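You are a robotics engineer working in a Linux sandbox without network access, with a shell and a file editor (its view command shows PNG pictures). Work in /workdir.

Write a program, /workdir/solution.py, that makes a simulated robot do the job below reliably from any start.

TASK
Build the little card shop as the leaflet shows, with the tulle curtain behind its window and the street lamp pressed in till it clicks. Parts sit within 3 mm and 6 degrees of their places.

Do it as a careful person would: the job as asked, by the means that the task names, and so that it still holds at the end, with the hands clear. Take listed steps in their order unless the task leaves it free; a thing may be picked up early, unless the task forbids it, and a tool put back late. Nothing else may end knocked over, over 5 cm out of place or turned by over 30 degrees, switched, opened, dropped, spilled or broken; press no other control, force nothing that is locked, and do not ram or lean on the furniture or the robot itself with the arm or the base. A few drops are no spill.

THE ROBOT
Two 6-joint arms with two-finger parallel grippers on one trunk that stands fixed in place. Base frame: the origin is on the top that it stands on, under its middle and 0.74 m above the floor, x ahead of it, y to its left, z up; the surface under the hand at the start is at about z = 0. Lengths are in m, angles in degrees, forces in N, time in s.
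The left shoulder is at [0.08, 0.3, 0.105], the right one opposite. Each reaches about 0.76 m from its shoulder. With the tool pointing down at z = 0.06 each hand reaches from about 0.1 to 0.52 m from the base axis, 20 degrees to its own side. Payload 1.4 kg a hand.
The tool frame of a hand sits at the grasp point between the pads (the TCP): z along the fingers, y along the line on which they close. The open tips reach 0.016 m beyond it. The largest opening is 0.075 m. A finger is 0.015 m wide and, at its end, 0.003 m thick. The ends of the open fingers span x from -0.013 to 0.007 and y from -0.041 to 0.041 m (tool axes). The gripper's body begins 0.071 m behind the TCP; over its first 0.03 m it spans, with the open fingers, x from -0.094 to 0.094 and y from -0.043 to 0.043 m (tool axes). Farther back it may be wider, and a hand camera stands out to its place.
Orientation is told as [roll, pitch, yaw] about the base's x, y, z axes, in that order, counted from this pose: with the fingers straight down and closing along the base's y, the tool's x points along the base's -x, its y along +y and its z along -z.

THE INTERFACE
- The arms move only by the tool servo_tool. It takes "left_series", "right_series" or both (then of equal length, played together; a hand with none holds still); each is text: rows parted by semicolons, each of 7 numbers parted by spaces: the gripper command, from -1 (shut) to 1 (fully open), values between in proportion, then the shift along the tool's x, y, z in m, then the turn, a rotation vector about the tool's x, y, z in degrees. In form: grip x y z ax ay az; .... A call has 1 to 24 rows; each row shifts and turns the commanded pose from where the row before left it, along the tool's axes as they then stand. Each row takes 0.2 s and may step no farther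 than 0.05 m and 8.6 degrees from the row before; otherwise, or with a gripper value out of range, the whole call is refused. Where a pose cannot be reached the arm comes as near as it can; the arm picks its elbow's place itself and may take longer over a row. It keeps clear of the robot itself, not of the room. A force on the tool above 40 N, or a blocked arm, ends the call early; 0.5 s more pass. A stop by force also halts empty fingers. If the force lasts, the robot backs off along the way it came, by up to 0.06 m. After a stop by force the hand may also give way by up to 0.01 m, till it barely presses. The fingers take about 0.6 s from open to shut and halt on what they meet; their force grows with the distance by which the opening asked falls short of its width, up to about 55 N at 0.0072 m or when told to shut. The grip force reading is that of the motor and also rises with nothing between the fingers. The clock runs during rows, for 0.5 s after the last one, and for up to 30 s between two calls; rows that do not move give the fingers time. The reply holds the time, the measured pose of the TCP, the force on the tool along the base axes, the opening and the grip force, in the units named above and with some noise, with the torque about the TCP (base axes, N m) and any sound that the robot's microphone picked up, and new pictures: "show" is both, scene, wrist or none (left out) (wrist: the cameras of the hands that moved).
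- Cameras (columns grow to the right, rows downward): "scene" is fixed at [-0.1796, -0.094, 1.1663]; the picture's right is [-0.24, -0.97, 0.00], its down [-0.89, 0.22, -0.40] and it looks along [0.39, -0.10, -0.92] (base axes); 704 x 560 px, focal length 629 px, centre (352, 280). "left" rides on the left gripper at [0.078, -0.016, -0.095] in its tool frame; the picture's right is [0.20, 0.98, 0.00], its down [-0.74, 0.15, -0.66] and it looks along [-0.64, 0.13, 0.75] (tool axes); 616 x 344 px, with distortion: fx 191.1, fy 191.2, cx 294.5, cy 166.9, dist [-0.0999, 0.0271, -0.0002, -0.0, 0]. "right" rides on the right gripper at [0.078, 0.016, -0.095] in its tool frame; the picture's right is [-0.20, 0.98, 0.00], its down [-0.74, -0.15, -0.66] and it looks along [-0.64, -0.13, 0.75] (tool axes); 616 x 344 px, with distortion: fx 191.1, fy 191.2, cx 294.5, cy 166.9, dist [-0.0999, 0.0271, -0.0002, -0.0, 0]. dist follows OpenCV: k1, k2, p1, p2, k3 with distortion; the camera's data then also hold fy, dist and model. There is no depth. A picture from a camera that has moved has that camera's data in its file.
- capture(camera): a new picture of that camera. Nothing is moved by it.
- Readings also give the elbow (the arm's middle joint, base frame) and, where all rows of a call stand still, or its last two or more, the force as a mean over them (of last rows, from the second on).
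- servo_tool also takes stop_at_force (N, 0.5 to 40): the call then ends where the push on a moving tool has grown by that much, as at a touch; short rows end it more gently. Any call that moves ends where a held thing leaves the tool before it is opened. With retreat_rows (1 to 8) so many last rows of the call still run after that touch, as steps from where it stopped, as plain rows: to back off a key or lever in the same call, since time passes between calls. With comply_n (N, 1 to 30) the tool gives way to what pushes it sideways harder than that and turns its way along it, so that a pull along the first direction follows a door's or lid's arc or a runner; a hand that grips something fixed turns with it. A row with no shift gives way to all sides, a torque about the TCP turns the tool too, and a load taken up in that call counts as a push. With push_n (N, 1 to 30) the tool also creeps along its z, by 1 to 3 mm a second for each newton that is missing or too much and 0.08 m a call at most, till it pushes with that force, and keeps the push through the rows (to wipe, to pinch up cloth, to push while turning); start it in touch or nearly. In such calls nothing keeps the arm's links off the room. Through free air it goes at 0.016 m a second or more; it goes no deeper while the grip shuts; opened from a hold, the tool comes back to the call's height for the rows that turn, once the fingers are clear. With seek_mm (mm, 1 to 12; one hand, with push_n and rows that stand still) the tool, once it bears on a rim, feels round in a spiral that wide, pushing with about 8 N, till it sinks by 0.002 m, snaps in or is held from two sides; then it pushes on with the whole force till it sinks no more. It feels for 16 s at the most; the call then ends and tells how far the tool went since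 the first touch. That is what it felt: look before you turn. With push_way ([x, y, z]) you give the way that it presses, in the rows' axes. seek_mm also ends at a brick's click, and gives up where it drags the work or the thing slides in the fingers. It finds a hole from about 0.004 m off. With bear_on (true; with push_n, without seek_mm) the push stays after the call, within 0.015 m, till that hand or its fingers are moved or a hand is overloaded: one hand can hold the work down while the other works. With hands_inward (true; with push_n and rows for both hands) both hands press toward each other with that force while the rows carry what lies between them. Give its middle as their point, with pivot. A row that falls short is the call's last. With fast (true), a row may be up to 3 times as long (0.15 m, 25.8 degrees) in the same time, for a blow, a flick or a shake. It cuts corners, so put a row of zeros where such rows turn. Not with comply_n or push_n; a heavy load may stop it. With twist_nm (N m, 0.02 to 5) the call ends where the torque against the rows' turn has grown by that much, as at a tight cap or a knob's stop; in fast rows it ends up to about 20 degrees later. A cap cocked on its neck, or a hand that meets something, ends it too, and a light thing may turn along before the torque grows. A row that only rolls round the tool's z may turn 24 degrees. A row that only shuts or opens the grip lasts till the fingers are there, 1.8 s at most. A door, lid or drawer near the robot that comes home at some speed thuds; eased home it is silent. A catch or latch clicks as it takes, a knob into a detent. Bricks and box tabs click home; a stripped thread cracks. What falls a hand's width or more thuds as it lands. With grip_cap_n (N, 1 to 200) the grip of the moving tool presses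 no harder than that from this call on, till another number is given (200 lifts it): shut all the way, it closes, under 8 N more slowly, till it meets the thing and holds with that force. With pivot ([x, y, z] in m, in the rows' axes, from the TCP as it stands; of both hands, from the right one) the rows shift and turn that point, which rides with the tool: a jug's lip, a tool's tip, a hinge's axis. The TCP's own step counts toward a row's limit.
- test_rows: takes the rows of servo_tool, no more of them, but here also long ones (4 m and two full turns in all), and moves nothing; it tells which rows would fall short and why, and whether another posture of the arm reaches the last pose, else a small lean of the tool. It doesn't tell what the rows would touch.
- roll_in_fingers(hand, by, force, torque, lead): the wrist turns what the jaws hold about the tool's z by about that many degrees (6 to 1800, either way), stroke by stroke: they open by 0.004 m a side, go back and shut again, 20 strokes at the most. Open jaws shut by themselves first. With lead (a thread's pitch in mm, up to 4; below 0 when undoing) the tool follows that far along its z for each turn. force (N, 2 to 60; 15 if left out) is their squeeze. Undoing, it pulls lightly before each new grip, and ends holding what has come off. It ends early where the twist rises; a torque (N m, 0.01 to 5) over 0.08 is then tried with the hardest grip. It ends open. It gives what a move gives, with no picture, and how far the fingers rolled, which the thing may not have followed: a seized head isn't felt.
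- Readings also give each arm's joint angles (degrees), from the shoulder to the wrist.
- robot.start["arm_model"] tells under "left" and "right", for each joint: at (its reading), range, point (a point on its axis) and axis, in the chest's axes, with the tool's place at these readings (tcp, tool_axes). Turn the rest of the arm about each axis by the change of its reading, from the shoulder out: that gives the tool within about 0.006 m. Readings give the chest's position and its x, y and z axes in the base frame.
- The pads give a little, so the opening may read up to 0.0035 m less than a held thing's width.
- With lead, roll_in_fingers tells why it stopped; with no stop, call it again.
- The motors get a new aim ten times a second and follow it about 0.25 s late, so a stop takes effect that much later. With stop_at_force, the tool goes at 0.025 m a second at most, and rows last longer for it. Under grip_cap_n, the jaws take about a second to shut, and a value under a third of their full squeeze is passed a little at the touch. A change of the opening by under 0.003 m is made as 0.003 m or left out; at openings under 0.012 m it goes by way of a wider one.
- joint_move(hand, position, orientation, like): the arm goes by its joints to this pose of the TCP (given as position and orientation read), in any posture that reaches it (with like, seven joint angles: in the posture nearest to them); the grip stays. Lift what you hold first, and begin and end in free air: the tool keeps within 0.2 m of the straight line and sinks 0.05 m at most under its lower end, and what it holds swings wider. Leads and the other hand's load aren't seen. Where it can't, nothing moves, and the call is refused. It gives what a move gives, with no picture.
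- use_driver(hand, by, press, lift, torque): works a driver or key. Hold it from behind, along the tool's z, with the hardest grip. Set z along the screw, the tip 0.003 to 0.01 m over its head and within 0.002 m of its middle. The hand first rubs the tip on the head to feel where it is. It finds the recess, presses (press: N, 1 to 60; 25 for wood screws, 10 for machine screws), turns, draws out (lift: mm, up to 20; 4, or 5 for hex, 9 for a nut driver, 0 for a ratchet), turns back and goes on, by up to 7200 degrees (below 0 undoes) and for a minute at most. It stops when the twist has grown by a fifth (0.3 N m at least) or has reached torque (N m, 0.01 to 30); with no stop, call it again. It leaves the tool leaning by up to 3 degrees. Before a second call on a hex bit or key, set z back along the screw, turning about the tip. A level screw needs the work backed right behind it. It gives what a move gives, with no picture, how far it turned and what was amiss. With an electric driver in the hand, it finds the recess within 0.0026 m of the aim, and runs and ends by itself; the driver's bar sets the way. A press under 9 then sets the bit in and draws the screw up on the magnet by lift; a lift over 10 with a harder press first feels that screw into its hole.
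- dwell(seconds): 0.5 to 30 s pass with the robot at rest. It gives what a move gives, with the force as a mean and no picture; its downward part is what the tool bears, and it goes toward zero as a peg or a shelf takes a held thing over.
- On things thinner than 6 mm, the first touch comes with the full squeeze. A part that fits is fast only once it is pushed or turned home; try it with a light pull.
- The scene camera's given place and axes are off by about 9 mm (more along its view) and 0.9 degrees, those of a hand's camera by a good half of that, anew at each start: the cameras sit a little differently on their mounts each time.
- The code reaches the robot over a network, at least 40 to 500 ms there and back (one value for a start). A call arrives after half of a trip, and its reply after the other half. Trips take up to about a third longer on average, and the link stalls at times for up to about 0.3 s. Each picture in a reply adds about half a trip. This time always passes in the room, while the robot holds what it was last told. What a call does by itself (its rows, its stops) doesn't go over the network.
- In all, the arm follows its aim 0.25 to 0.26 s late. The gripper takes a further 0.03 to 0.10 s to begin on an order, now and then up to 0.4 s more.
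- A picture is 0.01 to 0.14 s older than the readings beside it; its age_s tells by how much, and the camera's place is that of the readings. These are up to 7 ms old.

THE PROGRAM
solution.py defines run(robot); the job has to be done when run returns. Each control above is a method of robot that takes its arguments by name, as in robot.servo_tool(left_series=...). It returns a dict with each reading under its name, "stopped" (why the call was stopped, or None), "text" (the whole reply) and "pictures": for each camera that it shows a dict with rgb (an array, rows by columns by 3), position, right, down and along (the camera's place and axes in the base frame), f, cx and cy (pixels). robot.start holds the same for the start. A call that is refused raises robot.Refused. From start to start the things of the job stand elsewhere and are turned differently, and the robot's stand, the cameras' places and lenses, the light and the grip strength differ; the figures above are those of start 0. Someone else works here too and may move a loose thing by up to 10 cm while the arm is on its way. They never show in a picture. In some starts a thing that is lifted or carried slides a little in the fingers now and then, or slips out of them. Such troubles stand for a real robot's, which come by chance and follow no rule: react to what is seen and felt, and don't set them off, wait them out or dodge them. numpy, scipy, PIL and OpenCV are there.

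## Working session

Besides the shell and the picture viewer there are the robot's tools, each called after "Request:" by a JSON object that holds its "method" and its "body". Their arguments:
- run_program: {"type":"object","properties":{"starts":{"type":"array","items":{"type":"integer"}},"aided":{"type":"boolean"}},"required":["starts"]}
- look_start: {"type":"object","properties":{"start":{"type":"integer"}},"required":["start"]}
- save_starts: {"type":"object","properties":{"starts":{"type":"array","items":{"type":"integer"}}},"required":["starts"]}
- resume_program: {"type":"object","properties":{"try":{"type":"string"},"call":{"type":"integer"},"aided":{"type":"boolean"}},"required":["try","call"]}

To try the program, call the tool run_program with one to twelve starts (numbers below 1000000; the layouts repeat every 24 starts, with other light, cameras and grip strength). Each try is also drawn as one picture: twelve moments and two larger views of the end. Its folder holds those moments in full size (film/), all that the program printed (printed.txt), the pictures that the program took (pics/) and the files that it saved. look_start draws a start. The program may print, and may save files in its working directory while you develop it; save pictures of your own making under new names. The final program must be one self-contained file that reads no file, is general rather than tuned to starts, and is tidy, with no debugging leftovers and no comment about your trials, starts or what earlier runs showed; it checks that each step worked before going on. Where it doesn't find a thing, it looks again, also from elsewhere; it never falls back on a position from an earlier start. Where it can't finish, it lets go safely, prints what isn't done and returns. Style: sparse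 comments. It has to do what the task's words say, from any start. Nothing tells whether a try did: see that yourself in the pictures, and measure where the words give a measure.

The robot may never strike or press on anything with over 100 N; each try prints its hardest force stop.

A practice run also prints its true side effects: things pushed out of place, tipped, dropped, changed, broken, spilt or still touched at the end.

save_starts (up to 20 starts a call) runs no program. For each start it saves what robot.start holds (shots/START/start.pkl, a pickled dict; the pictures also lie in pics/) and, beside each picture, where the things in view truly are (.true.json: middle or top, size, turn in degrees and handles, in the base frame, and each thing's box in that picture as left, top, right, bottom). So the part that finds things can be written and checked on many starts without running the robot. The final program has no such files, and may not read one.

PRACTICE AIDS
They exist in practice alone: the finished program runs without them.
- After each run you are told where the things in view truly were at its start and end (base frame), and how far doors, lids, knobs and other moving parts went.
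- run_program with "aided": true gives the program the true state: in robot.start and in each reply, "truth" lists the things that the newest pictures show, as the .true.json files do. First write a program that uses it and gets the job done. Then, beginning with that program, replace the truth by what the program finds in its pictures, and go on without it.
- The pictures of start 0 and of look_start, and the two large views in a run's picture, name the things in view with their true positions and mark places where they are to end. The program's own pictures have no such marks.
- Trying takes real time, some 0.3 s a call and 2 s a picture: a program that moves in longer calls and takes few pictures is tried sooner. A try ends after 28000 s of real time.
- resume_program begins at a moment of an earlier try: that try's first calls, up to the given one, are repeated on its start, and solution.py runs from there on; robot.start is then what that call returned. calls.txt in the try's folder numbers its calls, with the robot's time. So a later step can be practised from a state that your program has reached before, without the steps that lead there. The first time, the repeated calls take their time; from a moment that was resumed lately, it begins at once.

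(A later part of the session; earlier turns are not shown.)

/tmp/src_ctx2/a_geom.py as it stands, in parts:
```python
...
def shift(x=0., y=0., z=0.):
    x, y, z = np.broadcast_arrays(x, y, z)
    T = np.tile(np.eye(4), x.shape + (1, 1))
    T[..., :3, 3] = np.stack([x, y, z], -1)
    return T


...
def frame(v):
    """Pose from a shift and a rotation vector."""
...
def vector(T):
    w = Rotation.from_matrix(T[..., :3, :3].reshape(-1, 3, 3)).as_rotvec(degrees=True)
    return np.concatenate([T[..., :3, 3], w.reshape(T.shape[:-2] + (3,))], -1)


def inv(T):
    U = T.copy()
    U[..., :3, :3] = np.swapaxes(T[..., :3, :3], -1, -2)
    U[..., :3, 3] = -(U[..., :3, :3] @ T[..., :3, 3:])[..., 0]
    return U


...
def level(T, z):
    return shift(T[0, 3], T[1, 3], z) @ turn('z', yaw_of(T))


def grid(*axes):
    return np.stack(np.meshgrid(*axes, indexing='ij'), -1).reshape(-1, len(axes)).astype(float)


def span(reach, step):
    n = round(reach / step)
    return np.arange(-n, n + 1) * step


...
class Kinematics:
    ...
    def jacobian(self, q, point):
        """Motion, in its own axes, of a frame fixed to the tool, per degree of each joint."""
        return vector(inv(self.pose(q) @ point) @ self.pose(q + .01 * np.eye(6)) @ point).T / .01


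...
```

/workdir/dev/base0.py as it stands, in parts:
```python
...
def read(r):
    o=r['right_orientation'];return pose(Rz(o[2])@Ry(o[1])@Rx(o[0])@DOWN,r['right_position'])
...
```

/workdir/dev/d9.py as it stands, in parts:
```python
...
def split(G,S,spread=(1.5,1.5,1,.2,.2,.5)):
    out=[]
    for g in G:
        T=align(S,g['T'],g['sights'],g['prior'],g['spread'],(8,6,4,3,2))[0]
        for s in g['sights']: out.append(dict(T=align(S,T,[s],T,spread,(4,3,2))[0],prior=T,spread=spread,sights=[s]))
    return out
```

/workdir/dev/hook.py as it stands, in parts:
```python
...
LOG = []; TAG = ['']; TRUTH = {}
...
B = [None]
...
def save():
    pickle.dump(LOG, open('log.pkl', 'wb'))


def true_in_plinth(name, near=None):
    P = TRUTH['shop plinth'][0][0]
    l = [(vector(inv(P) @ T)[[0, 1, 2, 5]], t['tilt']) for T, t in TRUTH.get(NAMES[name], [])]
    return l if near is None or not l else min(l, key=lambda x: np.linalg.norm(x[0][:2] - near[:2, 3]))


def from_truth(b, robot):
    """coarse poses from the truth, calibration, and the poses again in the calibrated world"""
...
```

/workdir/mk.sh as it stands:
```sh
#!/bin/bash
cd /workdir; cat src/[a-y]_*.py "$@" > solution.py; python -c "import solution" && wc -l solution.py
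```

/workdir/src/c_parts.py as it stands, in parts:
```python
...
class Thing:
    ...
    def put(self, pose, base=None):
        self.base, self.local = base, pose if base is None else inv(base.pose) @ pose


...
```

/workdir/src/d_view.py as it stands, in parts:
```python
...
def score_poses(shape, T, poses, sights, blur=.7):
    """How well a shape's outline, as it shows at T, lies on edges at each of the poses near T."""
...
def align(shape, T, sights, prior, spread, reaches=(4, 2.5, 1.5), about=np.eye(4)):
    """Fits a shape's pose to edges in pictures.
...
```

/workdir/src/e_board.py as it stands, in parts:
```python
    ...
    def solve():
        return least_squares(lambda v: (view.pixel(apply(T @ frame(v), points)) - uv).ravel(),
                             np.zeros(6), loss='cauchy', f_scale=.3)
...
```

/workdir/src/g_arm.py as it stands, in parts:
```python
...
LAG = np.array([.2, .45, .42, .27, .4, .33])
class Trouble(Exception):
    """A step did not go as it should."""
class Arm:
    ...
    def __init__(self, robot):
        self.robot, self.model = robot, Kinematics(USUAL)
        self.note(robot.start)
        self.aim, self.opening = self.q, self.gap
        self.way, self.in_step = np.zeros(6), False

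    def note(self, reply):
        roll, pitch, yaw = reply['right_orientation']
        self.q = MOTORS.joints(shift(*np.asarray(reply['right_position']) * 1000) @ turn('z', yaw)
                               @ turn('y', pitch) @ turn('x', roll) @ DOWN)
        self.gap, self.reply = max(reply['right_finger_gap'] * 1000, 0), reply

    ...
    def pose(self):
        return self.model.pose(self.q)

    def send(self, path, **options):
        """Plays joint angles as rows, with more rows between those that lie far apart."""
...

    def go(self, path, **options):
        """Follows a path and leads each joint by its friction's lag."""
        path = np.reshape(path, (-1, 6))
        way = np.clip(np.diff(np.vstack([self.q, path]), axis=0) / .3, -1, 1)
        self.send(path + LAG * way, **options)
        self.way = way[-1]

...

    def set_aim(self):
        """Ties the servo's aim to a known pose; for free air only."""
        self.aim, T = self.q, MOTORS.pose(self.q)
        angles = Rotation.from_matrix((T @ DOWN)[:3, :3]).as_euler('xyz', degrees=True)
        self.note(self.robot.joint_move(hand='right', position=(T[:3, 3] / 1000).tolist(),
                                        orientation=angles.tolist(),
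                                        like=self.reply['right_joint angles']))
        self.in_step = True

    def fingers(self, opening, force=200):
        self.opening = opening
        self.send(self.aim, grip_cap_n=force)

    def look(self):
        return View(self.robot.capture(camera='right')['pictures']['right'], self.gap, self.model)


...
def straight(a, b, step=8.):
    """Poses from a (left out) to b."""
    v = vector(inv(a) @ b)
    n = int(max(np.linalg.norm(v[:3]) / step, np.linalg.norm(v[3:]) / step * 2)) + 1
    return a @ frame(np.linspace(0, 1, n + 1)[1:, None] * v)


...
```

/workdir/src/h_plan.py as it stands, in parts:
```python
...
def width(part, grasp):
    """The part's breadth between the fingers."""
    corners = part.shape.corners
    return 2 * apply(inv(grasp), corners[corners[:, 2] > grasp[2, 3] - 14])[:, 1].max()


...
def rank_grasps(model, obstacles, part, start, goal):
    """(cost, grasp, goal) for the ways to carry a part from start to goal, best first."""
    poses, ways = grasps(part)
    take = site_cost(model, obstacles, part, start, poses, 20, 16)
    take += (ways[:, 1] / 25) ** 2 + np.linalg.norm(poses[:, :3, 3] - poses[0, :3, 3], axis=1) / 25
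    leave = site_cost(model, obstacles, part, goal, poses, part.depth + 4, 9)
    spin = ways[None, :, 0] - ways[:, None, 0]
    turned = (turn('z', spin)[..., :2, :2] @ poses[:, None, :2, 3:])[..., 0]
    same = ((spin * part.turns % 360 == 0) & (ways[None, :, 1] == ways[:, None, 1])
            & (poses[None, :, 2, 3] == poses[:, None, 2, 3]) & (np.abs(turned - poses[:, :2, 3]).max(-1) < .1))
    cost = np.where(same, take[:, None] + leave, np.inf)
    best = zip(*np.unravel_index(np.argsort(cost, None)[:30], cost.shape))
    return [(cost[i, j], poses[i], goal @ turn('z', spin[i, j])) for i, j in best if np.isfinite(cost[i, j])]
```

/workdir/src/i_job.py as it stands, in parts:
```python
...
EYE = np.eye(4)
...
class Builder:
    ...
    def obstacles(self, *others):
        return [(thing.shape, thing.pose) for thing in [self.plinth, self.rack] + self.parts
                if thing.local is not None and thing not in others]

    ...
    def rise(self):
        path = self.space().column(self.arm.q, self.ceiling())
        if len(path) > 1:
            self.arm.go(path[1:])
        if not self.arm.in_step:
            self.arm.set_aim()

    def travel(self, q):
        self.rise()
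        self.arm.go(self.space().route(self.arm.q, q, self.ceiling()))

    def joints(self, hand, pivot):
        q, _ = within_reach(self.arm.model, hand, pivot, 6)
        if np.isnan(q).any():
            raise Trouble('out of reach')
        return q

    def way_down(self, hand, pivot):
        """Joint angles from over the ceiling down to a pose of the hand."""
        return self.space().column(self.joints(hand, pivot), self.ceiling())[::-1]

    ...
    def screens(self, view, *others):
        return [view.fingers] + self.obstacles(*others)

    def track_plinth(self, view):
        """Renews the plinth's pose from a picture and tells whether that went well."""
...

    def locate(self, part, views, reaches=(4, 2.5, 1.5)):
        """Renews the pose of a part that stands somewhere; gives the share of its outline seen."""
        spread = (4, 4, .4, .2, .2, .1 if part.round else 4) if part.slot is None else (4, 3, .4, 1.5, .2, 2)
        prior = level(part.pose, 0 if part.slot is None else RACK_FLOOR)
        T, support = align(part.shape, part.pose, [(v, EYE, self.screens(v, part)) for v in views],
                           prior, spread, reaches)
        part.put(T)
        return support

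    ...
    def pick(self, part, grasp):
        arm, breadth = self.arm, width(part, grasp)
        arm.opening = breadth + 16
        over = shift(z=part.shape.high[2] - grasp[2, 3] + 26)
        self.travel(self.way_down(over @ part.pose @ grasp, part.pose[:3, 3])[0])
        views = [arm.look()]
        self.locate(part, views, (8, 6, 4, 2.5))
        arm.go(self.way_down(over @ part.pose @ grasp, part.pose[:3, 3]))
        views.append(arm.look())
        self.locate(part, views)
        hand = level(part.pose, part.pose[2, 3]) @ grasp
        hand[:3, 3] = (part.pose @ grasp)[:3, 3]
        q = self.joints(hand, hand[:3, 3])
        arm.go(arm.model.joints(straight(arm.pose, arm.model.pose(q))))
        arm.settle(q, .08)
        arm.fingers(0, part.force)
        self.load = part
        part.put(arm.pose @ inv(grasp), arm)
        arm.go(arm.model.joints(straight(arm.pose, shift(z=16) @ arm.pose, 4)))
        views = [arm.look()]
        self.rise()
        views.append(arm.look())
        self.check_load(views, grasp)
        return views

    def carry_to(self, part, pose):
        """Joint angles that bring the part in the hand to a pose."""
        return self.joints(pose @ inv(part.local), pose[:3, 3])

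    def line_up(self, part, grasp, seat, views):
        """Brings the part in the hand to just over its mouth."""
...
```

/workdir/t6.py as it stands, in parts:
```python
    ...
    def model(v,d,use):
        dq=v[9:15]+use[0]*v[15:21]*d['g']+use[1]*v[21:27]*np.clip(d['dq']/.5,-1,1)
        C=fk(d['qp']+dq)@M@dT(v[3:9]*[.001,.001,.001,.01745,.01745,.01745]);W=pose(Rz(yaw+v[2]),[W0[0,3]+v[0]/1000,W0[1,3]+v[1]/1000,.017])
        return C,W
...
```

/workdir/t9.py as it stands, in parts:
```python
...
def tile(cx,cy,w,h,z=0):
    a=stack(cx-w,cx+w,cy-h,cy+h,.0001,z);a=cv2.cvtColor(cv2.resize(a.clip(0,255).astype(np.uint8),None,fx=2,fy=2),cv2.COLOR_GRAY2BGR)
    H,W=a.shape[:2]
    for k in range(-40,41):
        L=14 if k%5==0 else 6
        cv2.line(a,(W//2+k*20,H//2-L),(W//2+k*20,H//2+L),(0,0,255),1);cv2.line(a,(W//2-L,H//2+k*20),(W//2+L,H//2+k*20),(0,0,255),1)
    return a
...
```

View /workdir/v/a.jpg

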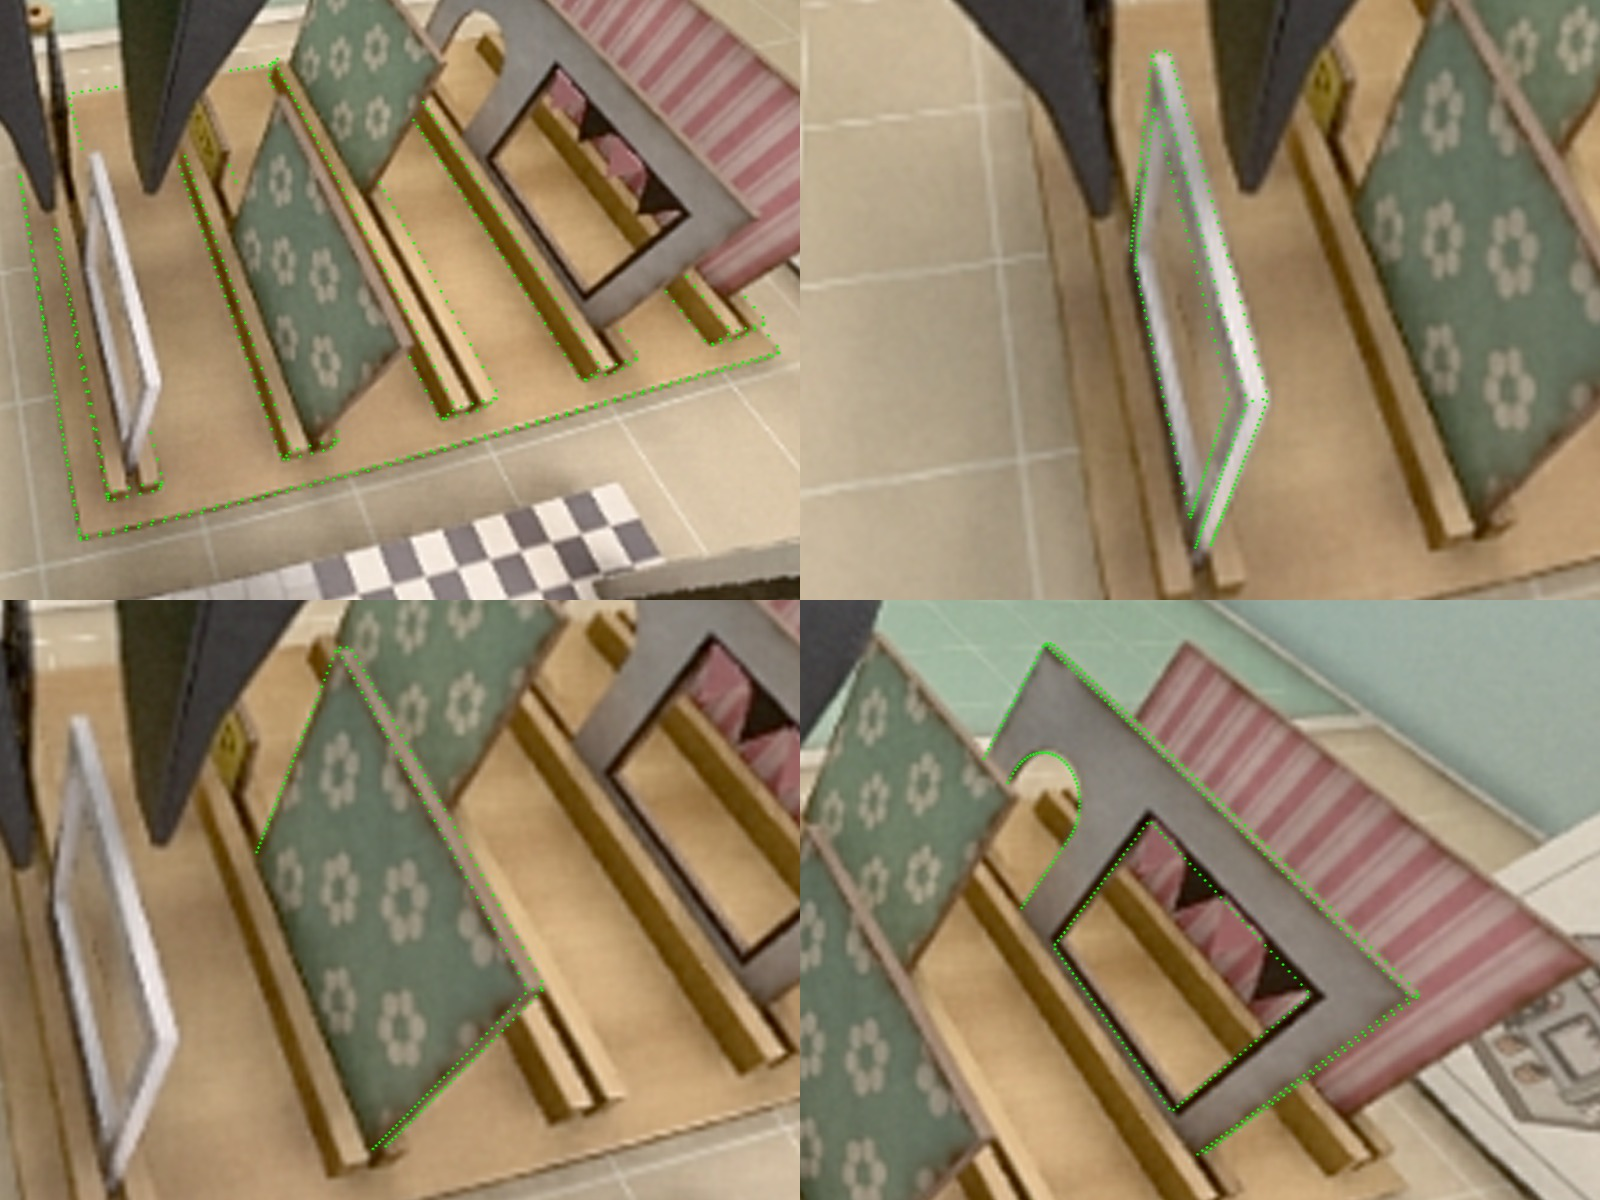

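```bash
cd /workdir && python - <<'E'
s=open('src/d_view.py').read()
s+='''

def fit(shape, T, sights, ranges, spread, blur=.7, about=np.eye(4)):
    """Tries all offsets from T that the six ranges make in the frame about, and aligns the best."""
    poses = T @ about @ frame(grid(*ranges)) @ inv(about)
    best = poses[score_poses(shape, T, poses, sights, blur).argmax()]
    return align(shape, best, sights, T, spread, (2 + 1.5 * blur, 2, 1.5), about)
'''
open('src/d_view.py','w').write(s)
s=open('src/g_arm.py').read()
a=s.index('    def go(self');b=s.index('    def set_aim')
s=s[:a]+'''    def go(self, path, free=True, **options):
        """Follows a path, allowing for each joint's sag and friction; in free air it learns the sag."""
        path = np.reshape(path, (-1, 6))
        steps = np.diff(np.vstack([self.q, path]), axis=0)
        self.send(path - self.sag + LAG * np.clip(steps / .12, -1, 1), **options)
        if free:
            if np.linalg.norm(self.pose[:3, 3] - self.model.pose(path[-1])[:3, 3]) > 9:
                raise Trouble('the hand did not get where it was sent')
            self.sag += .6 * (self.q - path[-1]) * (np.abs(steps[-1]) > .4)

    def settle(self, q):
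        """Shakes the joints free of their friction so that they come to rest at q."""
        swing = np.linspace(2.2, .8, 8) * (-1) ** np.arange(8)
        self.send(q - self.sag + LAG * [1, 1, 1, -1, 1, 1] * np.r_[swing, 0][:, None])
        self.sag += .6 * (self.q - q)

'''+s[b:]
s=s.replace("self.way, self.in_step = np.zeros(6), False","self.sag, self.in_step = np.array([0, .45, -.5, .2, 0, 0]), False")
open('src/g_arm.py','w').write(s)
s=open('src/i_job.py').read()
a=s.index('    def locate(');b=s.index('    def carry_to')
s=s[:a]+'''    def sights(self, views, *others):
        return [(view, EYE, self.screens(view, *others)) for view in views]

    def locate(self, thing, views, reach=10):
        """Renews the pose of a thing that stands on the table or in the rack; gives the support."""
        if thing.base is self.rack:
            self.locate(self.rack, views, reach)
            thing.local = thing.slot
            ranges, spread = (span(6, 1.5), span(1.5, .5), 0, span(3, .5), 0, 0), (4, 1, .3, 2, .2, .4)
            T, support = fit(thing.shape, thing.pose, self.sights(views, thing), ranges, spread)
        else:
            yaws = 0 if getattr(thing, 'round', False) else span(reach * .6, 1.5)
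            ranges, spread = (span(reach, 1.5), span(reach, 1.5), 0, 0, 0, yaws), (9, 9, .3, .1, .1, np.max(yaws) + .1)
            T, support = fit(thing.shape, level(thing.pose, 0), self.sights(views, thing), ranges, spread, 1.)
        thing.put(T, thing.base)
        return support

    def check_load(self, views):
        """Renews the pose of the part in the hand."""
        part = self.load
        part.local, support = align(part.shape, part.local, [(v, v.hand, [v.fingers]) for v in views],
                                    self.taken, (.7, .4, .5, .5, 1, .5), about=inv(self.taken))
        return support

    # handling

    def pick(self, part, grasp):
        arm, breadth = self.arm, width(part, grasp)
        arm.opening = breadth + 20
        over = shift(z=part.shape.high[2] - grasp[2, 3] + 26)
        self.travel(self.way_down(over @ part.pose @ grasp, part.pose[:3, 3])[0])
        views = [arm.look()]
        a = self.locate(part, views)
        arm.go(self.way_down(over @ part.pose @ grasp, part.pose[:3, 3]))
        views.append(arm.look())
        print(' support %.2f %.2f' % (a, self.locate(part, views, 4)))
        hand = level(part.pose, 0) @ grasp
        hand[:3, 3] = (part.pose @ grasp)[:3, 3]
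        q = self.joints(hand, hand[:3, 3])
        arm.go(arm.model.joints(straight(arm.pose, arm.model.pose(q))))
        e = vector(inv(hand) @ arm.pose)
        arm.settle(q)
        print(' landed', e, vector(inv(hand) @ arm.pose))
        arm.fingers(0, part.force)
        self.load = part
        off = vector(inv(arm.pose) @ part.pose @ grasp)
        part.base, part.local = arm, frame(off * [1, 0, 1, 0, 1, 0]) @ inv(grasp)
        self.taken = part.local
        arm.go(arm.model.joints(straight(arm.pose, shift(z=16) @ arm.pose, 4)))
        views = [arm.look()]
        self.rise()
        views.append(arm.look())
        print(' taken', off, '%.2f' % self.check_load(views))
        return views

'''+s[b:]
a=s.index("        self.check_load(views, grasp)\n        arm.go(self.way_down(over(8)")
s=s[:a]+'''        self.check_load(views)
        arm.go(self.way_down(over(8) @ inv(part.local), over(8)[:3, 3]))
        views.append(arm.look())
        self.track_plinth(views[-1])
        self.check_load(views)
'''
open('src/i_job.py','w').write(s)
s=open('src/h_plan.py').read()
s=s.replace("start, poses, 20, 16)","start, poses, 20, 20)")
open('src/h_plan.py','w').write(s)
E
cat > dev/x2.py <<'E'


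def extra(r):
    return [l[:230] for l in r['text'].split('\n') if not l.startswith(('left', 'chest', 'right_', 't:', 'truth', 'right joints'))]


def run(robot):
    b = B[0] = Builder(robot); arm = b.arm; rng = np.random.default_rng(5)
    try:
        from_truth(b, robot)
        for part in b.parts:
            if part.local is None: print('no', part.name); continue
            TAG[0] = part.name
            R = rank_grasps(arm.model, b.obstacles(part), part, part.pose, part.goal)
            if not R: print('no grasp', part.name); continue
            c, grasp, goal = R[0]; seat = inv(part.host.pose) @ goal
            print('==', part.name, 'cost %.1f' % c, 'tilt %.0f' % np.degrees(np.arcsin(grasp[2, 0])), grasp[:3, 3], 'pic', len(LOG))
            views = b.pick(part, grasp)
            print(' gap %.1f force %.0f' % (arm.gap, arm.reply['right_grip_force']), 'in hand', vector(part.local @ inv(b.taken)))
            b.line_up(part, grasp, seat, views)
            rel = lambda: vector(inv(part.host.pose @ seat @ shift(z=part.depth)) @ part.pose)
            at = lambda h, x=0, y=0: b.carry_to(part, part.host.pose @ seat @ shift(x, y, part.depth + h))
            a = rng.uniform(0, 7); o = 1.5 * np.cos(a), 1.5 * np.sin(a)
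            print(' hover', rel(), 'in hand', vector(part.local @ inv(b.taken)), np.array(getattr(views[-1], 'dbg', 0)))
            arm.settle(at(4, *o)); print(' settled', rel() - [*o, 4, 0, 0, 0])
            arm.go([at(h, *o) for h in (2, 0, -2, -4)], free=False)
            print(' down ', rel(), arm.reply['right_ft_force'])
            if rel()[2] > -2.5:
                t0 = arm.reply['t']
                arm.note(robot.servo_tool(right_series=';'.join(['-1 0 0 0 0 0 0'] * 2), push_n=6, seek_mm=4, push_way=(arm.pose[:3, :3].T @ [0, 0, -1]).tolist()))
                r = rel(); print(' seek %.1fs' % (arm.reply['t'] - t0), r, arm.reply['right_ft_force'], extra(arm.reply))
                arm.aim, arm.in_step = arm.q - arm.sag, False
            v = arm.look(); P = b.plinth.pose; ok = b.track_plinth(v); s = b.check_load([v])
            print(' seen ', rel(), 'in hand', vector(part.local @ inv(b.taken)), '%.2f' % s, 'plinth', vector(inv(P) @ b.plinth.pose)[[0, 1, 5]], 'true', true_in_plinth(part.name, part.seat))
            if -part.depth + 1 < rel()[2] < -2:
                arm.go([at(h) for h in np.arange(rel()[2], -part.depth - 8, -4)], free=False)
                print(' home ', rel(), arm.reply['right_ft_force'], extra(arm.reply))
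            if part.name == 'lamp':
                arm.note(robot.servo_tool(right_series=';'.join(['-1 0 0 0 0 0 0'] * 10), push_n=26, push_way=(arm.pose[:3, :3].T @ [0, 0, -1]).tolist()))
                print(' press', rel(), arm.reply['right_ft_force'], extra(arm.reply)); arm.aim, arm.in_step = arm.q - arm.sag, False
            arm.send(arm.q - arm.sag); arm.fingers(width(part, grasp) + 9)
            b.load = None; part.put(part.host.pose @ seat, part.host)
            b.rise(); v = arm.look()
            print(' true', true_in_plinth(part.name, part.seat), 'want', vector(inv(b.plinth.pose) @ part.pose)[[0, 1, 2, 5]])
    except (Trouble, robot.Refused) as e:
        print('TROUBLE', e)
    finally:
        save()
E
./mk.sh dev/hook.py dev/x2.py
```

```text
1197 solution.py
```

Request:
{"method": "run_program", "body": {"starts": [7], "aided": true}}

```text
start 7: the program ran to its end; ended at 150 s after 94 calls; force stops 0; side effects: none; picture: runs/011_start7/film.png
truly, at the start (base frame, m): shop plinth middle [0.277, -0.409, 0.051], turned -91.0 degrees; striped rear wall middle [0.441, -0.2, 0.048], turned -90.0 degrees; short side wall middle [0.273, -0.24, 0.048], turned -90.0 degrees; short side wall middle [0.329, -0.16, 0.048], turned -90.0 degrees; shop front wall middle [0.385, -0.2, 0.048], turned -90.0 degrees; tulle curtain middle [0.217, -0.24, 0.045], turned -90.0 degrees; arched gate middle [0.215, -0.15, 0.04], turned -90.0 degrees; little dress form middle [0.254, -0.595, 0.035], turned 125.0 degrees; little shop counter middle [0.142, -0.502, 0.017], turned -58.0 degrees; little rose pot middle [0.352, -0.561, 0.016], turned -112.0 degrees; little rose pot middle [0.399, -0.486, 0.016], turned -54.0 degrees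; lattice roof middle [0.365, -0.708, 0.023], turned -90.0 degrees; roof sign middle [0.271, -0.155, 0.024], turned -90.0 degrees; brick chimney middle [0.058, -0.53, 0.017], turned 61.0 degrees; little street lamp middle [0.219, -0.68, 0.038], turned 113.0 degrees; blue house page middle [0.37, 0.245, 0.005], turned -92.0 degrees
truly, at the end (base frame, m): shop plinth middle [0.277, -0.409, 0.051], turned -91.0 degrees; striped rear wall middle [0.441, -0.2, 0.048], turned -90.0 degrees; short side wall middle [0.273, -0.24, 0.048], turned -90.0 degrees; short side wall middle [0.329, -0.16, 0.048], turned -90.0 degrees; shop front wall middle [0.385, -0.2, 0.048], turned -90.0 degrees; tulle curtain middle [0.228, -0.435, 0.018], turned 89.0 degrees; arched gate middle [0.215, -0.15, 0.04], turned -90.0 degrees; little dress form middle [0.29, -0.435, 0.043], turned 148.0 degrees; little shop counter middle [0.312, -0.376, 0.025], turned -91.0 degrees; little rose pot middle [0.352, -0.561, 0.016], turned -112.0 degrees; little rose pot middle [0.399, -0.486, 0.016], turned -54.0 degrees; lattice roof middle [0.365, -0.708, 0.023], turned -90.0 degrees; roof sign middle [0.271, -0.155, 0.024], turned -90.0 degrees; brick chimney middle [0.058, -0.53, 0.017], turned 61.0 degrees; little street lamp middle [0.219, -0.68, 0.038], turned 113.0 degrees; blue house page middle [0.37, 0.245, 0.005], turned -92.0 degrees
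3 tilt -5 [ 0.  0. 36.] pic 9
 support 0.80 0.77
 landed [-0.26 -0.51 -0.12 -0.01  0.2  -0.05] [ 0.79 -0.72 -0.26 -0.07 -0.21  0.15]
 taken [-0.76  0.49  0.27  0.08  0.23 -0.05] 0.72
 gap 19.1 force 59 in hand [-0.36  0.1   0.33  0.24 -0.01  0.1 ]
 hover [-1.51  0.26  9.28  0.24 -0.01  0.29] in hand [-0.4   0.02  0.96  0.18 -0.47  0.16] [ 76.   422.44 207.96  64.     6.8 ]
 settled [-0.11 -1.88 -0.09 -0.15  0.09  0.26]
 down  [ 1.19 -0.45 -4.14  0.43 -0.02 -0.19] [0.7, -0.6, 1.3]
 seen  [ 1.34  0.34 -3.28  1.12 -0.74 -0.16] in hand [-0.03  0.33  0.05 -0.5  -1.19  0.09] 0.67 plinth [-0.08 -0.01  0.09] true (array([-32.59,  33.44,  12.  ,   0.  ]), 1)
 home  [ 0.89  1.38 -8.    0.45 -0.2  -0.11] [0.4, -0.3, 9.0] []
 true (array([-33.61,  34.42,   8.  ,   0.  ]), 0) want [-34.  34.   8.  -0.]
== dress form cost 0.0 tilt -0 [ 0.  0. 54.] pic 17
 support 0.65 0.63
 landed [ 0.9   0.81 -1.12 -0.05 -0.08  0.12] [ 0.91  0.09 -0.41 -0.06  0.03  0.02]
 taken [-0.71 -0.2   0.41  0.06 -0.04 -0.02] 0.49
 gap 17.5 force 59 in hand [-0.49 -0.27 -0.43  1.01 -0.63  0.02]
 hover [-1.   -0.18  7.25  0.01  0.43  0.11] in hand [-0.41 -0.1  -0.56  1.16 -0.39  0.01] [ 98.   421.24 162.35  81.     4.43]
 settled [-0.1  -0.01  0.67 -0.21 -0.05  0.31]
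 down  [ 0.62 -1.36 -3.33 -0.12  0.14  0.01] [0.3, -0.3, -0.3]
 seen  [ 0.95 -0.59 -3.49  0.21 -0.53 -0.13] in hand [-0.57 -0.26 -0.33  0.48 -0.09  0.01] 0.36 plinth [-0.6   0.13  0.14] true (array([  25.77,   13.45,   12.  , -121.  ]), 0)
 home  [ 0.39  0.81 -7.84  0.23 -0.23 -0.13] [2.5, 0.5, 7.7] []
 true (array([  25.77,   13.45,    8.  , -121.  ]), 0) want [  26.   14.    8. -120.]
== curtain cost 1.7 tilt -0 [ 0.  0. 76.] pic 25
 support 0.72 0.54
 landed [ 0.73  0.27 -0.15  0.08  0.21  0.  ] [ 1.07  0.12  0.92 -0.41  0.18  0.1 ]
 taken [-1.45 -1.01 -0.9  -0.91 -0.39 -0.12] 0.72
 gap 2.2 force 59 in hand [ 0.38 -0.23  0.05  0.28 -0.09  0.35]
 hover [-0.53  0.13  8.47 -0.05  0.35 -0.09] in hand [ 0.45 -0.2   0.06  0.25 -0.06  0.32] [ 94.   470.08 103.57  83.     6.86]
 settled [ 1.04  1.82 -0.09  0.24  0.05  0.22]
 down  [-1.54 -2.27 -0.33 -0.34  0.28  0.31] [0.9, -1.3, 4.1]
 seek 17.0s [-1.83 -3.02 -0.41 -1.67 -0.52  0.12] [-0.6, 0.3, 8.3] ['the right tool went since the first touch: [-0.0005, -0.0009, 0.0003]']
 seen  [-1.71 -3.63 -0.09 -1.86 -0.56  0.31] in hand [ 0.42 -0.08  0.07  0.18 -0.11  0.02] 0.58 plinth [ 0.23 -0.48  0.11] true (array([ 28.1 ,  -5.51,  16.  , 180.  ]), 2)
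TROUBLE the hand did not get where it was sent
```

```bash
cd /workdir && python - <<'E'
s=open('src/g_arm.py').read()
a=s.index('    def settle(self');b=s.index('    def set_aim')
s=s[:a]+'''    def nudge(self, step):
        """Moves some joints by a little, each with a run-up, while friction holds the others."""
        q, moved = self.q + step, step != 0
        rest = np.where(moved, q - self.sag, self.aim)
        self.send(rest + moved * (LAG * np.c_[[-1, -1, 1, 1, 0]] - np.c_[[.5, .5, 0, 0, 0]]))
        self.sag += .4 * (self.q - q) * moved

    def ease(self):
        """Takes the strain off the joints."""
        self.send(self.q - self.sag)

    def dip(self, angle):
        """Turns the shoulder alone, which lowers or raises the hand along a known arc."""
        aim = np.tile(self.aim, (3, 1))
        aim[:, 1] = self.q[1] - self.sag[1] + np.sign(angle) * LAG[1] + angle * np.array([.4, .8, 1])
        self.send(aim)

'''+s[b:]
open('src/g_arm.py','w').write(s)
s=open('src/i_job.py').read()
s=s.replace('''        e = vector(inv(hand) @ arm.pose)
        arm.settle(q)
        print(' landed', e, vector(inv(hand) @ arm.pose))
''','''        arm.ease()
''')
s=s.replace("print(' support %.2f %.2f' % (a, self.locate(part, views, 4)))","self.supports = a, self.locate(part, views, 4)")
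s=s.replace("print(' taken', off, '%.2f' % self.check_load(views))","self.supports += self.check_load(views),")
s+='''
    def landing(self, part, mouth):
        """Where the shoulder alone would set the part down: the joints' error there, and its size in mm."""
        model, q = self.arm.model, self.arm.q.copy()
        J = model.jacobian(q, part.local)
        for _ in range(3):
            miss = vector(inv(mouth) @ model.pose(q) @ part.local)
            q[1] -= miss[2] / J[2, 1]
        rows, used = ([0, 1, 2], [0, 1, 3]) if part.round else ([0, 1, 2, 5], [0, 1, 3, 5])
        error = np.zeros(6)
        error[used] = np.linalg.solve(J[rows][:, used], miss[rows])
        error[1] = 0
        lever = np.hypot(J[0], J[1]) + np.abs(np.radians(J[5])) * part.shape.high[0]
        return error, np.abs(error) * lever, miss, q[1] - self.arm.q[1], -1 / J[2, 1]

    def take_aim(self, part, mouth, within=.3, tries=8):
        for n in range(tries):
            error, size, *_ = self.landing(part, mouth)
            if size.max() < within:
                break
            self.arm.nudge(-error * (size >= within))
        return n
'''
open('src/i_job.py','w').write(s)
s=open('dev/x2.py').read()
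a=s.index("            a = rng.uniform");b=s.index("            if part.name == 'lamp'")
s=s[:a]+'''            arm.ease()
            mouth = lambda x=0, y=0: part.host.pose @ seat @ shift(x, y, part.depth)
            *_, drop, per = b.landing(part, mouth())
            arm.go(at(0) - [0, 4 * per, 0, 0, 0, 0]); arm.ease()

            def peck(o, within, tries):
                n = b.take_aim(part, mouth(*o), within, tries)
                *_, miss, drop, per = b.landing(part, mouth()); h = rel()[2]
                arm.dip(drop + 4.5 * per); r = rel()
                print('  peck', n, miss[[0, 1, 5]], 'h %.1f' % h, '->', r[[0, 1, 5]], 'z %.1f' % r[2], 'IN' if r[2] < -2.5 else '', 'F %.0f' % arm.reply['right_ft_force'][2])
                return r[2] < -2.5

            def back():
                arm.dip((rel()[2] - 4) * per); arm.ease()

            def see():
                v = arm.look(); P = b.plinth.pose; ok = b.track_plinth(v); views.append(v); s = b.check_load(views[-3:])
                print('  seen in hand', vector(part.local @ inv(b.taken)), '%.2f' % s, 'plinth', vector(inv(P) @ b.plinth.pose)[[0, 1, 5]], np.array(v.dbg).round())
            see()
            for o in [(1.4, 0), (-1.4, 0), (0, 1.2), (0, -1.2)]:
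                peck(o, .4, 3); back()
            see()
            for o in [(0, 0), (0, 0), (.7, 0), (-.7, 0), (0, .7), (0, -.7), (.7, .7), (-.7, .7), (.7, -.7), (-.7, -.7)]:
                if peck(o, .3, 8): break
                back()
            else:
                arm.look(); raise Trouble('not in')
            arm.go([at(h) for h in np.arange(rel()[2], -part.depth - 8, -4)], free=False)
            print(' home ', rel(), arm.reply['right_ft_force'], extra(arm.reply))
'''+s[b:]
s=s.replace("'in hand', vector(part.local @ inv(b.taken)))\n            b.line_up","np.array(b.supports))\n            b.line_up")
open('dev/x2.py','w').write(s)
E
./mk.sh dev/hook.py dev/x2.py
```

```text
1242 solution.py
```

Request:
{"method": "run_program", "body": {"starts": [7], "aided": true}}

```text
start 7: the program ran to its end; ended at 608 s after 450 calls; force stops 1, the hardest at 44 N; side effects: cs front is still touched; picture: runs/012_start7/film.png
truly, at the start (base frame, m): shop plinth middle [0.277, -0.409, 0.051], turned -91.0 degrees; striped rear wall middle [0.441, -0.2, 0.048], turned -90.0 degrees; short side wall middle [0.273, -0.24, 0.048], turned -90.0 degrees; short side wall middle [0.329, -0.16, 0.048], turned -90.0 degrees; shop front wall middle [0.385, -0.2, 0.048], turned -90.0 degrees; tulle curtain middle [0.217, -0.24, 0.045], turned -90.0 degrees; arched gate middle [0.215, -0.15, 0.04], turned -90.0 degrees; little dress form middle [0.254, -0.595, 0.035], turned 125.0 degrees; little shop counter middle [0.142, -0.502, 0.017], turned -58.0 degrees; little rose pot middle [0.352, -0.561, 0.016], turned -112.0 degrees; little rose pot middle [0.399, -0.486, 0.016], turned -54.0 degrees; lattice roof middle [0.365,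 -0.708, 0.023], turned -90.0 degrees; roof sign middle [0.271, -0.155, 0.024], turned -90.0 degrees; brick chimney middle [0.058, -0.53, 0.017], turned 61.0 degrees; little street lamp middle [0.219, -0.68, 0.038], turned 113.0 degrees; blue house page middle [0.37, 0.245, 0.005], turned -92.0 degrees
truly, at the end (base frame, m): shop plinth middle [0.275, -0.408, 0.051], turned -91.0 degrees; striped rear wall middle [0.337, -0.409, 0.058], turned 89.0 degrees; short side wall middle [0.294, -0.481, 0.058], turned 179.0 degrees; short side wall middle [0.295, -0.336, 0.058], turned 179.0 degrees; shop front wall middle [0.25, -0.406, 0.126], turned -91.0 degrees; tulle curtain middle [0.26, -0.434, 0.046], turned 89.0 degrees; arched gate middle [0.239, -0.369, 0.042], turned 89.0 degrees; little dress form middle [0.289, -0.434, 0.043], turned 149.0 degrees; little shop counter middle [0.309, -0.374, 0.025], turned -90.0 degrees; little rose pot middle [0.352, -0.561, 0.016], turned -112.0 degrees; little rose pot middle [0.399, -0.486, 0.016], turned -54.0 degrees; lattice roof middle [0.365, -0.708, 0.023], turned -90.0 degrees; roof sign middle [0.27, -0.155, 0.024], turned -90.0 degrees; brick chimney middle [0.058, -0.53, 0.017], turned 61.0 degrees; little street lamp middle [0.219, -0.68, 0.038], turned 113.0 degrees; blue house page middle [0.37, 0.245, 0.005], turned -92.0 degrees
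    0.02   0.34   0.18] [0.7, -0.7, 6.5] []
 true (array([-71.37,  20.76,  16.  , -90.  ]), 0) want [-72.  20.  16. -90.]
== right wall cost 0.5 tilt -15 [ 0.  0. 70.] pic 54
 gap 2.0 force 59 [0.7  0.64 0.57]
  seen in hand [ 0.92  0.   -0.07  0.03  0.18 -0.  ] 0.76 plinth [-0.28  0.15  0.05] 1.0
  peck 1 [1.11 0.34 0.16] h 3.6 -> [0.7  1.1  0.05] z -3.6 IN F 0
  peck 2 [-1.87  0.5   0.16] h 2.4 -> [-1.19  0.14  0.11] z -2.0  F 1
  peck 2 [ 0.04  1.36 -0.21] h 2.8 -> [-0.59  0.7  -0.12] z -3.6 IN F 1
  peck 2 [-1.29 -1.03  0.14] h 2.9 -> [-1.54 -1.1   0.09] z 2.2  F 4
  seen in hand [ 0.99 -0.03 -0.04 -0.09  0.3   0.11] 0.69 plinth [-0.49  0.03  0.06] 1.0
  peck 2 [-0.23 -0.21 -0.03] h 3.5 -> [ 0.41 -0.37  0.19] z -3.6 IN F -1
 home  [ -0.04   1.2  -81.93   0.35   0.3   -0.06] [1.7, -1.4, 10.1] []
 true (array([ 72.67,  19.27,  16.  , -90.  ]), 0) want [ 72.  20.  16. -90.]
== gate cost 0.1 tilt -5 [ 0.  0. 60.] pic 63
 gap 2.2 force 59 [0.6  0.59 0.57]
  seen in hand [-0.14 -0.08 -0.04  0.29 -0.02  0.3 ] 0.56 plinth [ 0.13 -0.14 -0.04] [ 50. 126.  83.  40.   7.]
  peck 1 [1.17 0.14 0.03] h 3.3 -> [1.94 1.4  0.08] z -1.5  F 5
  peck 2 [-2.03 -0.06 -0.11] h 4.5 -> [-1.4   1.35 -0.09] z -1.6  F 3
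  peck 1 [ 0.02  1.19 -0.04] h 4.5 -> [ 0.76  1.66 -0.1 ] z -1.6  F 6
  peck 1 [ 0.21 -1.36  0.22] h 1.8 -> [0.61 0.43 0.36] z -5.3 IN F 0
  seen in hand [-0.13 -0.06 -0.03  0.24 -0.04  0.19] 0.51 plinth [-0.31  0.28  0.08] 1.0
  peck 3 [ 0.07 -0.27  0.04] h 2.8 -> [ 0.36  0.97 -0.1 ] z -5.1 IN F 0
 home  [-0.51 -0.04 -9.46  0.11 -0.13 -0.21] [-0.4, 0.2, 4.2] []
 true (array([-38.33, -38.67,   8.  , 180.  ]), 0) want [ -38.  -39.    8. -180.]
== front wall cost 4.4 tilt -15 [-17.   0.  76.] pic 72
 gap 2.2 force 59 [0.77 0.65 0.8 ]
  seen in hand [ 0.36 -0.12 -0.23  0.12  0.02  0.03] 0.83 plinth [ 0.4  -0.43 -0.04] [ 49. 112.  68.  39.   6.]
  peck 2 [1.54 0.32 0.31] h 5.9 -> [0.39 0.72 0.24] z -4.3 IN F -2
  peck 2 [-1.99  0.44  0.04] h 4.5 -> [-2.15  0.52 -0.01] z -1.0  F 4
  peck 2 [ 0.11  0.98 -0.11] h 3.9 -> [ 0.01  0.96 -0.13] z -4.3 IN F 1
  peck 2 [ 0.19 -1.11 -0.11] h 4.4 -> [-0.33 -0.63 -0.03] z -3.7 IN F 1
  seen in hand [ 0.3  -0.11 -0.24  0.15 -0.06 -0.  ] 0.83 plinth [ 0.5  -0.34 -0.03] [ 46. 125.  63.  40.   6.]
  peck 4 [-0.03  0.35  0.04] h 5.1 -> [-0.49  1.4  -0.05] z -3.3 IN F 0
TROUBLE stopped in row 18 (right hand): the force on the tool passed its limit at 44 N (the readings are from after the stop); the commanded pose is now the measured one
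```

```bash
cd /workdir; cat runs/012*/printed.txt
```

```text
cal [1.21 0.79 0.7  1.03 0.88 0.57 0.74 0.82 0.56] [  0.     0.24  -0.08  -1.53  -0.41  -3.72   0.93   2.25 -10.54  -0.49  -0.05  -0.29   0.6   -0.13  -0.67]
== counter cost 0.3 tilt -5 [ 0.  0. 36.] pic 9
 gap 19.1 force 59 [0.83 0.77 0.75]
  seen in hand [ 0.39  0.17  0.37 -0.42  0.36  0.18] 0.62 plinth [ 0.34 -0.04 -0.04] [ 81. 388. 185.  63.   7.]
  peck 2 [ 1.74 -0.36 -0.2 ] h 4.6 -> [ 2.24  0.37 -0.28] z -0.4  F 3
  peck 2 [-1.26 -0.54 -0.05] h 3.8 -> [-1.3  -0.17 -0.02] z -2.5 IN F 2
  peck 2 [ 0.03  1.44 -0.11] h 4.0 -> [-0.69  0.76 -0.  ] z -3.5 IN F 2
  peck 2 [ 1.    0.   -0.17] h 6.1 -> [ 0.34 -0.28 -0.21] z -2.4  F 0
  seen in hand [-0.07  0.02  0.68  0.15 -0.9   0.14] 0.68 plinth [0.26 0.03 0.01] [ 75. 427. 196.  68.   6.]
  peck 6 [ 0.11  0.21 -0.  ] h 4.1 -> [-0.1  -0.86 -0.01] z -2.5 IN F 0
 home  [ 0.64  0.36 -8.78  0.29 -0.27 -0.07] [1.4, 0.3, 5.7] []
 true (array([-33.61,  34.42,   8.  ,   0.  ]), 0) want [-34.  34.   8.   0.]
== dress form cost 0.0 tilt -0 [ 0.  0. 54.] pic 18
 gap 17.5 force 59 [0.65 0.58 0.53]
  seen in hand [ 0.06  0.04 -0.37 -0.87  0.37  0.  ] 0.46 plinth [ 0.08 -0.26 -0.03] [ 94. 427. 146.  82.   4.]
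  peck 2 [1.52 0.5  0.7 ] h 2.3 -> [1.34 0.34 0.69] z -0.4  F 3
  peck 1 [-1.39  0.21  0.91] h 5.3 -> [-0.04  0.3   0.89] z -3.2 IN F -0
  peck 2 [-0.05  0.85  0.91] h 4.4 -> [0.39 0.68 0.9 ] z -3.6 IN F -1
  peck 2 [-0.04 -1.02  1.61] h 4.4 -> [ 1.06 -0.96  1.69] z -0.4  F 4
  seen in hand [ 0.06  0.02 -0.29 -0.79  0.33  0.03] 0.42 plinth [-0.78  0.56  0.17] [ 93. 482. 169.  83.   5.]
  peck 1 [0.28 0.26 1.61] h 3.5 -> [0.39 0.48 1.69] z -2.4  F 1
  peck 1 [-0.01  0.03  2.11] h 4.7 -> [0.58 0.59 2.09] z -3.1 IN F -0
 home  [-0.24  1.41 -8.58  0.59  0.19  0.4 ] [2.1, 0.7, 9.9] []
 true (array([  25.75,   14.45,    8.  , -121.  ]), 0) want [  26.   14.    8. -120.]
== curtain cost 1.7 tilt -0 [ 0.  0. 76.] pic 27
 gap 2.2 force 60 [0.76 0.76 0.72]
  seen in hand [ 0.99 -0.13  0.13  0.17  0.08  0.13] 0.70 plinth [ 0.19 -0.39  0.01] [ 98. 449. 110.  80.   8.]
  peck 2 [ 2.31  0.56 -0.02] h 3.6 -> [2.27 0.52 0.01] z -1.4  F 3
  peck 2 [-1.19 -0.08 -0.12] h 3.0 -> [-0.26  0.93 -0.18] z -4.7 IN F -1
  peck 1 [ 0.37  1.03 -0.01] h 3.8 -> [0.92 0.84 0.12] z -3.7 IN F 1
  peck 2 [-0.04 -1.12  0.18] h 4.0 -> [ 0.13 -1.37  0.21] z -0.2  F 6
  seen in hand [ 0.98 -0.16  0.1   0.32 -0.07  0.23] 0.66 plinth [-0.01  0.31 -0.06] [ 94. 467. 103.  80.   8.]
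  peck 7 [0.35 0.06 0.05] h 2.0 -> [0.69 0.74 0.08] z -3.9 IN F -0
 home  [-0.29  0.16 -8.54 -0.1   0.1   0.04] [-0.3, -0.2, 6.3] []
 true (array([ 26.26, -14.54,   8.  , 180.  ]), 11) want [  26.   -8.    8. -180.]
== rear wall cost 1.0 tilt -15 [ 0.  0. 66.] pic 36
 gap 2.0 force 59 [0.57 0.61 0.63]
  seen in hand [ 0.39 -0.02 -0.31  0.01  0.1   0.02] 0.63 plinth [-0.05 -0.17  0.06] [ 52. 368.  37.  45.   5.]
  peck 2 [ 1.44 -0.62 -0.01] h 4.0 -> [ 1.59 -0.12 -0.02] z -3.0 IN F -1
  peck 2 [-1.43 -1.08 -0.09] h 4.3 -> [-1.31 -1.16 -0.05] z -0.6  F 2
  peck 2 [-0.36  1.76  0.01] h 5.5 -> [0.02 0.97 0.05] z -2.0  F 1
  peck 2 [-0.05 -1.14  0.01] h 3.7 -> [ 0.64 -1.65 -0.07] z -3.9 IN F -1
  seen in hand [ 0.39 -0.03 -0.32  0.01  0.07  0.04] 0.62 plinth [-0.11  0.37  0.07] [ 51. 338.  30.  49.   5.]
  peck 6 [-0.11 -0.13 -0.05] h 4.2 -> [ 0.71 -0.64 -0.08] z -4.9 IN F 0
 home  [  0.06  -1.31 -84.72  -0.56   0.18   0.18] [1.8, -0.2, 5.8] []
 true (array([  0.9 ,  63.03,  16.  , 180.  ]), 0) want [   0.   62.   16. -180.]
== left wall cost 0.5 tilt -10 [ 0.  0. 70.] pic 45
 gap 2.0 force 59 [0.65 0.55 0.58]
  seen in hand [ 1.03 -0.02  0.08 -0.04  0.11 -0.04] 0.63 plinth [ 0.24  0.17 -0.08] [ 82. 184. 121.  66.   6.]
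  peck 2 [ 3.76 -0.86 -0.05] h 4.0 -> [ 3.25  0.08 -0.35] z -1.1  F 3
  peck 2 [-2.05  0.03 -0.16] h 3.8 -> [-2.39  0.1  -0.18] z -0.5  F 2
  peck 2 [0.22 1.21 0.1 ] h 4.1 -> [-0.27  1.12 -0.05] z -4.3 IN F -0
  peck 1 [-0.39 -1.64 -0.17] h 3.6 -> [-0.42 -0.96 -0.35] z -3.6 IN F 1
  seen in hand [ 1.02  0.01  0.08 -0.    0.12 -0.06] 0.61 plinth [ 0.58 -0.36 -0.12] [ 76. 249. 141.  69.   6.]
  peck 6 [0.3  0.19 0.04] h 3.3 -> [-0.07  0.48 -0.04] z -3.0 IN F 1
 home  [ -0.74  -0.58 -85.2    0.02   0.34   0.18] [0.7, -0.7, 6.5] []
 true (array([-71.37,  20.76,  16.  , -90.  ]), 0) want [-72.  20.  16. -90.]
== right wall cost 0.5 tilt -15 [ 0.  0. 70.] pic 54
 gap 2.0 force 59 [0.7  0.64 0.57]
  seen in hand [ 0.92  0.   -0.07  0.03  0.18 -0.  ] 0.76 plinth [-0.28  0.15  0.05] 1.0
  peck 1 [1.11 0.34 0.16] h 3.6 -> [0.7  1.1  0.05] z -3.6 IN F 0
  peck 2 [-1.87  0.5   0.16] h 2.4 -> [-1.19  0.14  0.11] z -2.0  F 1
  peck 2 [ 0.04  1.36 -0.21] h 2.8 -> [-0.59  0.7  -0.12] z -3.6 IN F 1
  peck 2 [-1.29 -1.03  0.14] h 2.9 -> [-1.54 -1.1   0.09] z 2.2  F 4
  seen in hand [ 0.99 -0.03 -0.04 -0.09  0.3   0.11] 0.69 plinth [-0.49  0.03  0.06] 1.0
  peck 2 [-0.23 -0.21 -0.03] h 3.5 -> [ 0.41 -0.37  0.19] z -3.6 IN F -1
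 home  [ -0.04   1.2  -81.93   0.35   0.3   -0.06] [1.7, -1.4, 10.1] []
 true (array([ 72.67,  19.27,  16.  , -90.  ]), 0) want [ 72.  20.  16. -90.]
== gate cost 0.1 tilt -5 [ 0.  0. 60.] pic 63
 gap 2.2 force 59 [0.6  0.59 0.57]
  seen in hand [-0.14 -0.08 -0.04  0.29 -0.02  0.3 ] 0.56 plinth [ 0.13 -0.14 -0.04] [ 50. 126.  83.  40.   7.]
  peck 1 [1.17 0.14 0.03] h 3.3 -> [1.94 1.4  0.08] z -1.5  F 5
  peck 2 [-2.03 -0.06 -0.11] h 4.5 -> [-1.4   1.35 -0.09] z -1.6  F 3
  peck 1 [ 0.02  1.19 -0.04] h 4.5 -> [ 0.76  1.66 -0.1 ] z -1.6  F 6
  peck 1 [ 0.21 -1.36  0.22] h 1.8 -> [0.61 0.43 0.36] z -5.3 IN F 0
  seen in hand [-0.13 -0.06 -0.03  0.24 -0.04  0.19] 0.51 plinth [-0.31  0.28  0.08] 1.0
  peck 3 [ 0.07 -0.27  0.04] h 2.8 -> [ 0.36  0.97 -0.1 ] z -5.1 IN F 0
 home  [-0.51 -0.04 -9.46  0.11 -0.13 -0.21] [-0.4, 0.2, 4.2] []
 true (array([-38.33, -38.67,   8.  , 180.  ]), 0) want [ -38.  -39.    8. -180.]
== front wall cost 4.4 tilt -15 [-17.   0.  76.] pic 72
 gap 2.2 force 59 [0.77 0.65 0.8 ]
  seen in hand [ 0.36 -0.12 -0.23  0.12  0.02  0.03] 0.83 plinth [ 0.4  -0.43 -0.04] [ 49. 112.  68.  39.   6.]
  peck 2 [1.54 0.32 0.31] h 5.9 -> [0.39 0.72 0.24] z -4.3 IN F -2
  peck 2 [-1.99  0.44  0.04] h 4.5 -> [-2.15  0.52 -0.01] z -1.0  F 4
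  peck 2 [ 0.11  0.98 -0.11] h 3.9 -> [ 0.01  0.96 -0.13] z -4.3 IN F 1
  peck 2 [ 0.19 -1.11 -0.11] h 4.4 -> [-0.33 -0.63 -0.03] z -3.7 IN F 1
  seen in hand [ 0.3  -0.11 -0.24  0.15 -0.06 -0.  ] 0.83 plinth [ 0.5  -0.34 -0.03] [ 46. 125.  63.  40.   6.]
  peck 4 [-0.03  0.35  0.04] h 5.1 -> [-0.49  1.4  -0.05] z -3.3 IN F 0
TROUBLE stopped in row 18 (right hand): the force on the tool passed its limit at 44 N (the readings are from after the stop); the commanded pose is now the measured one
```

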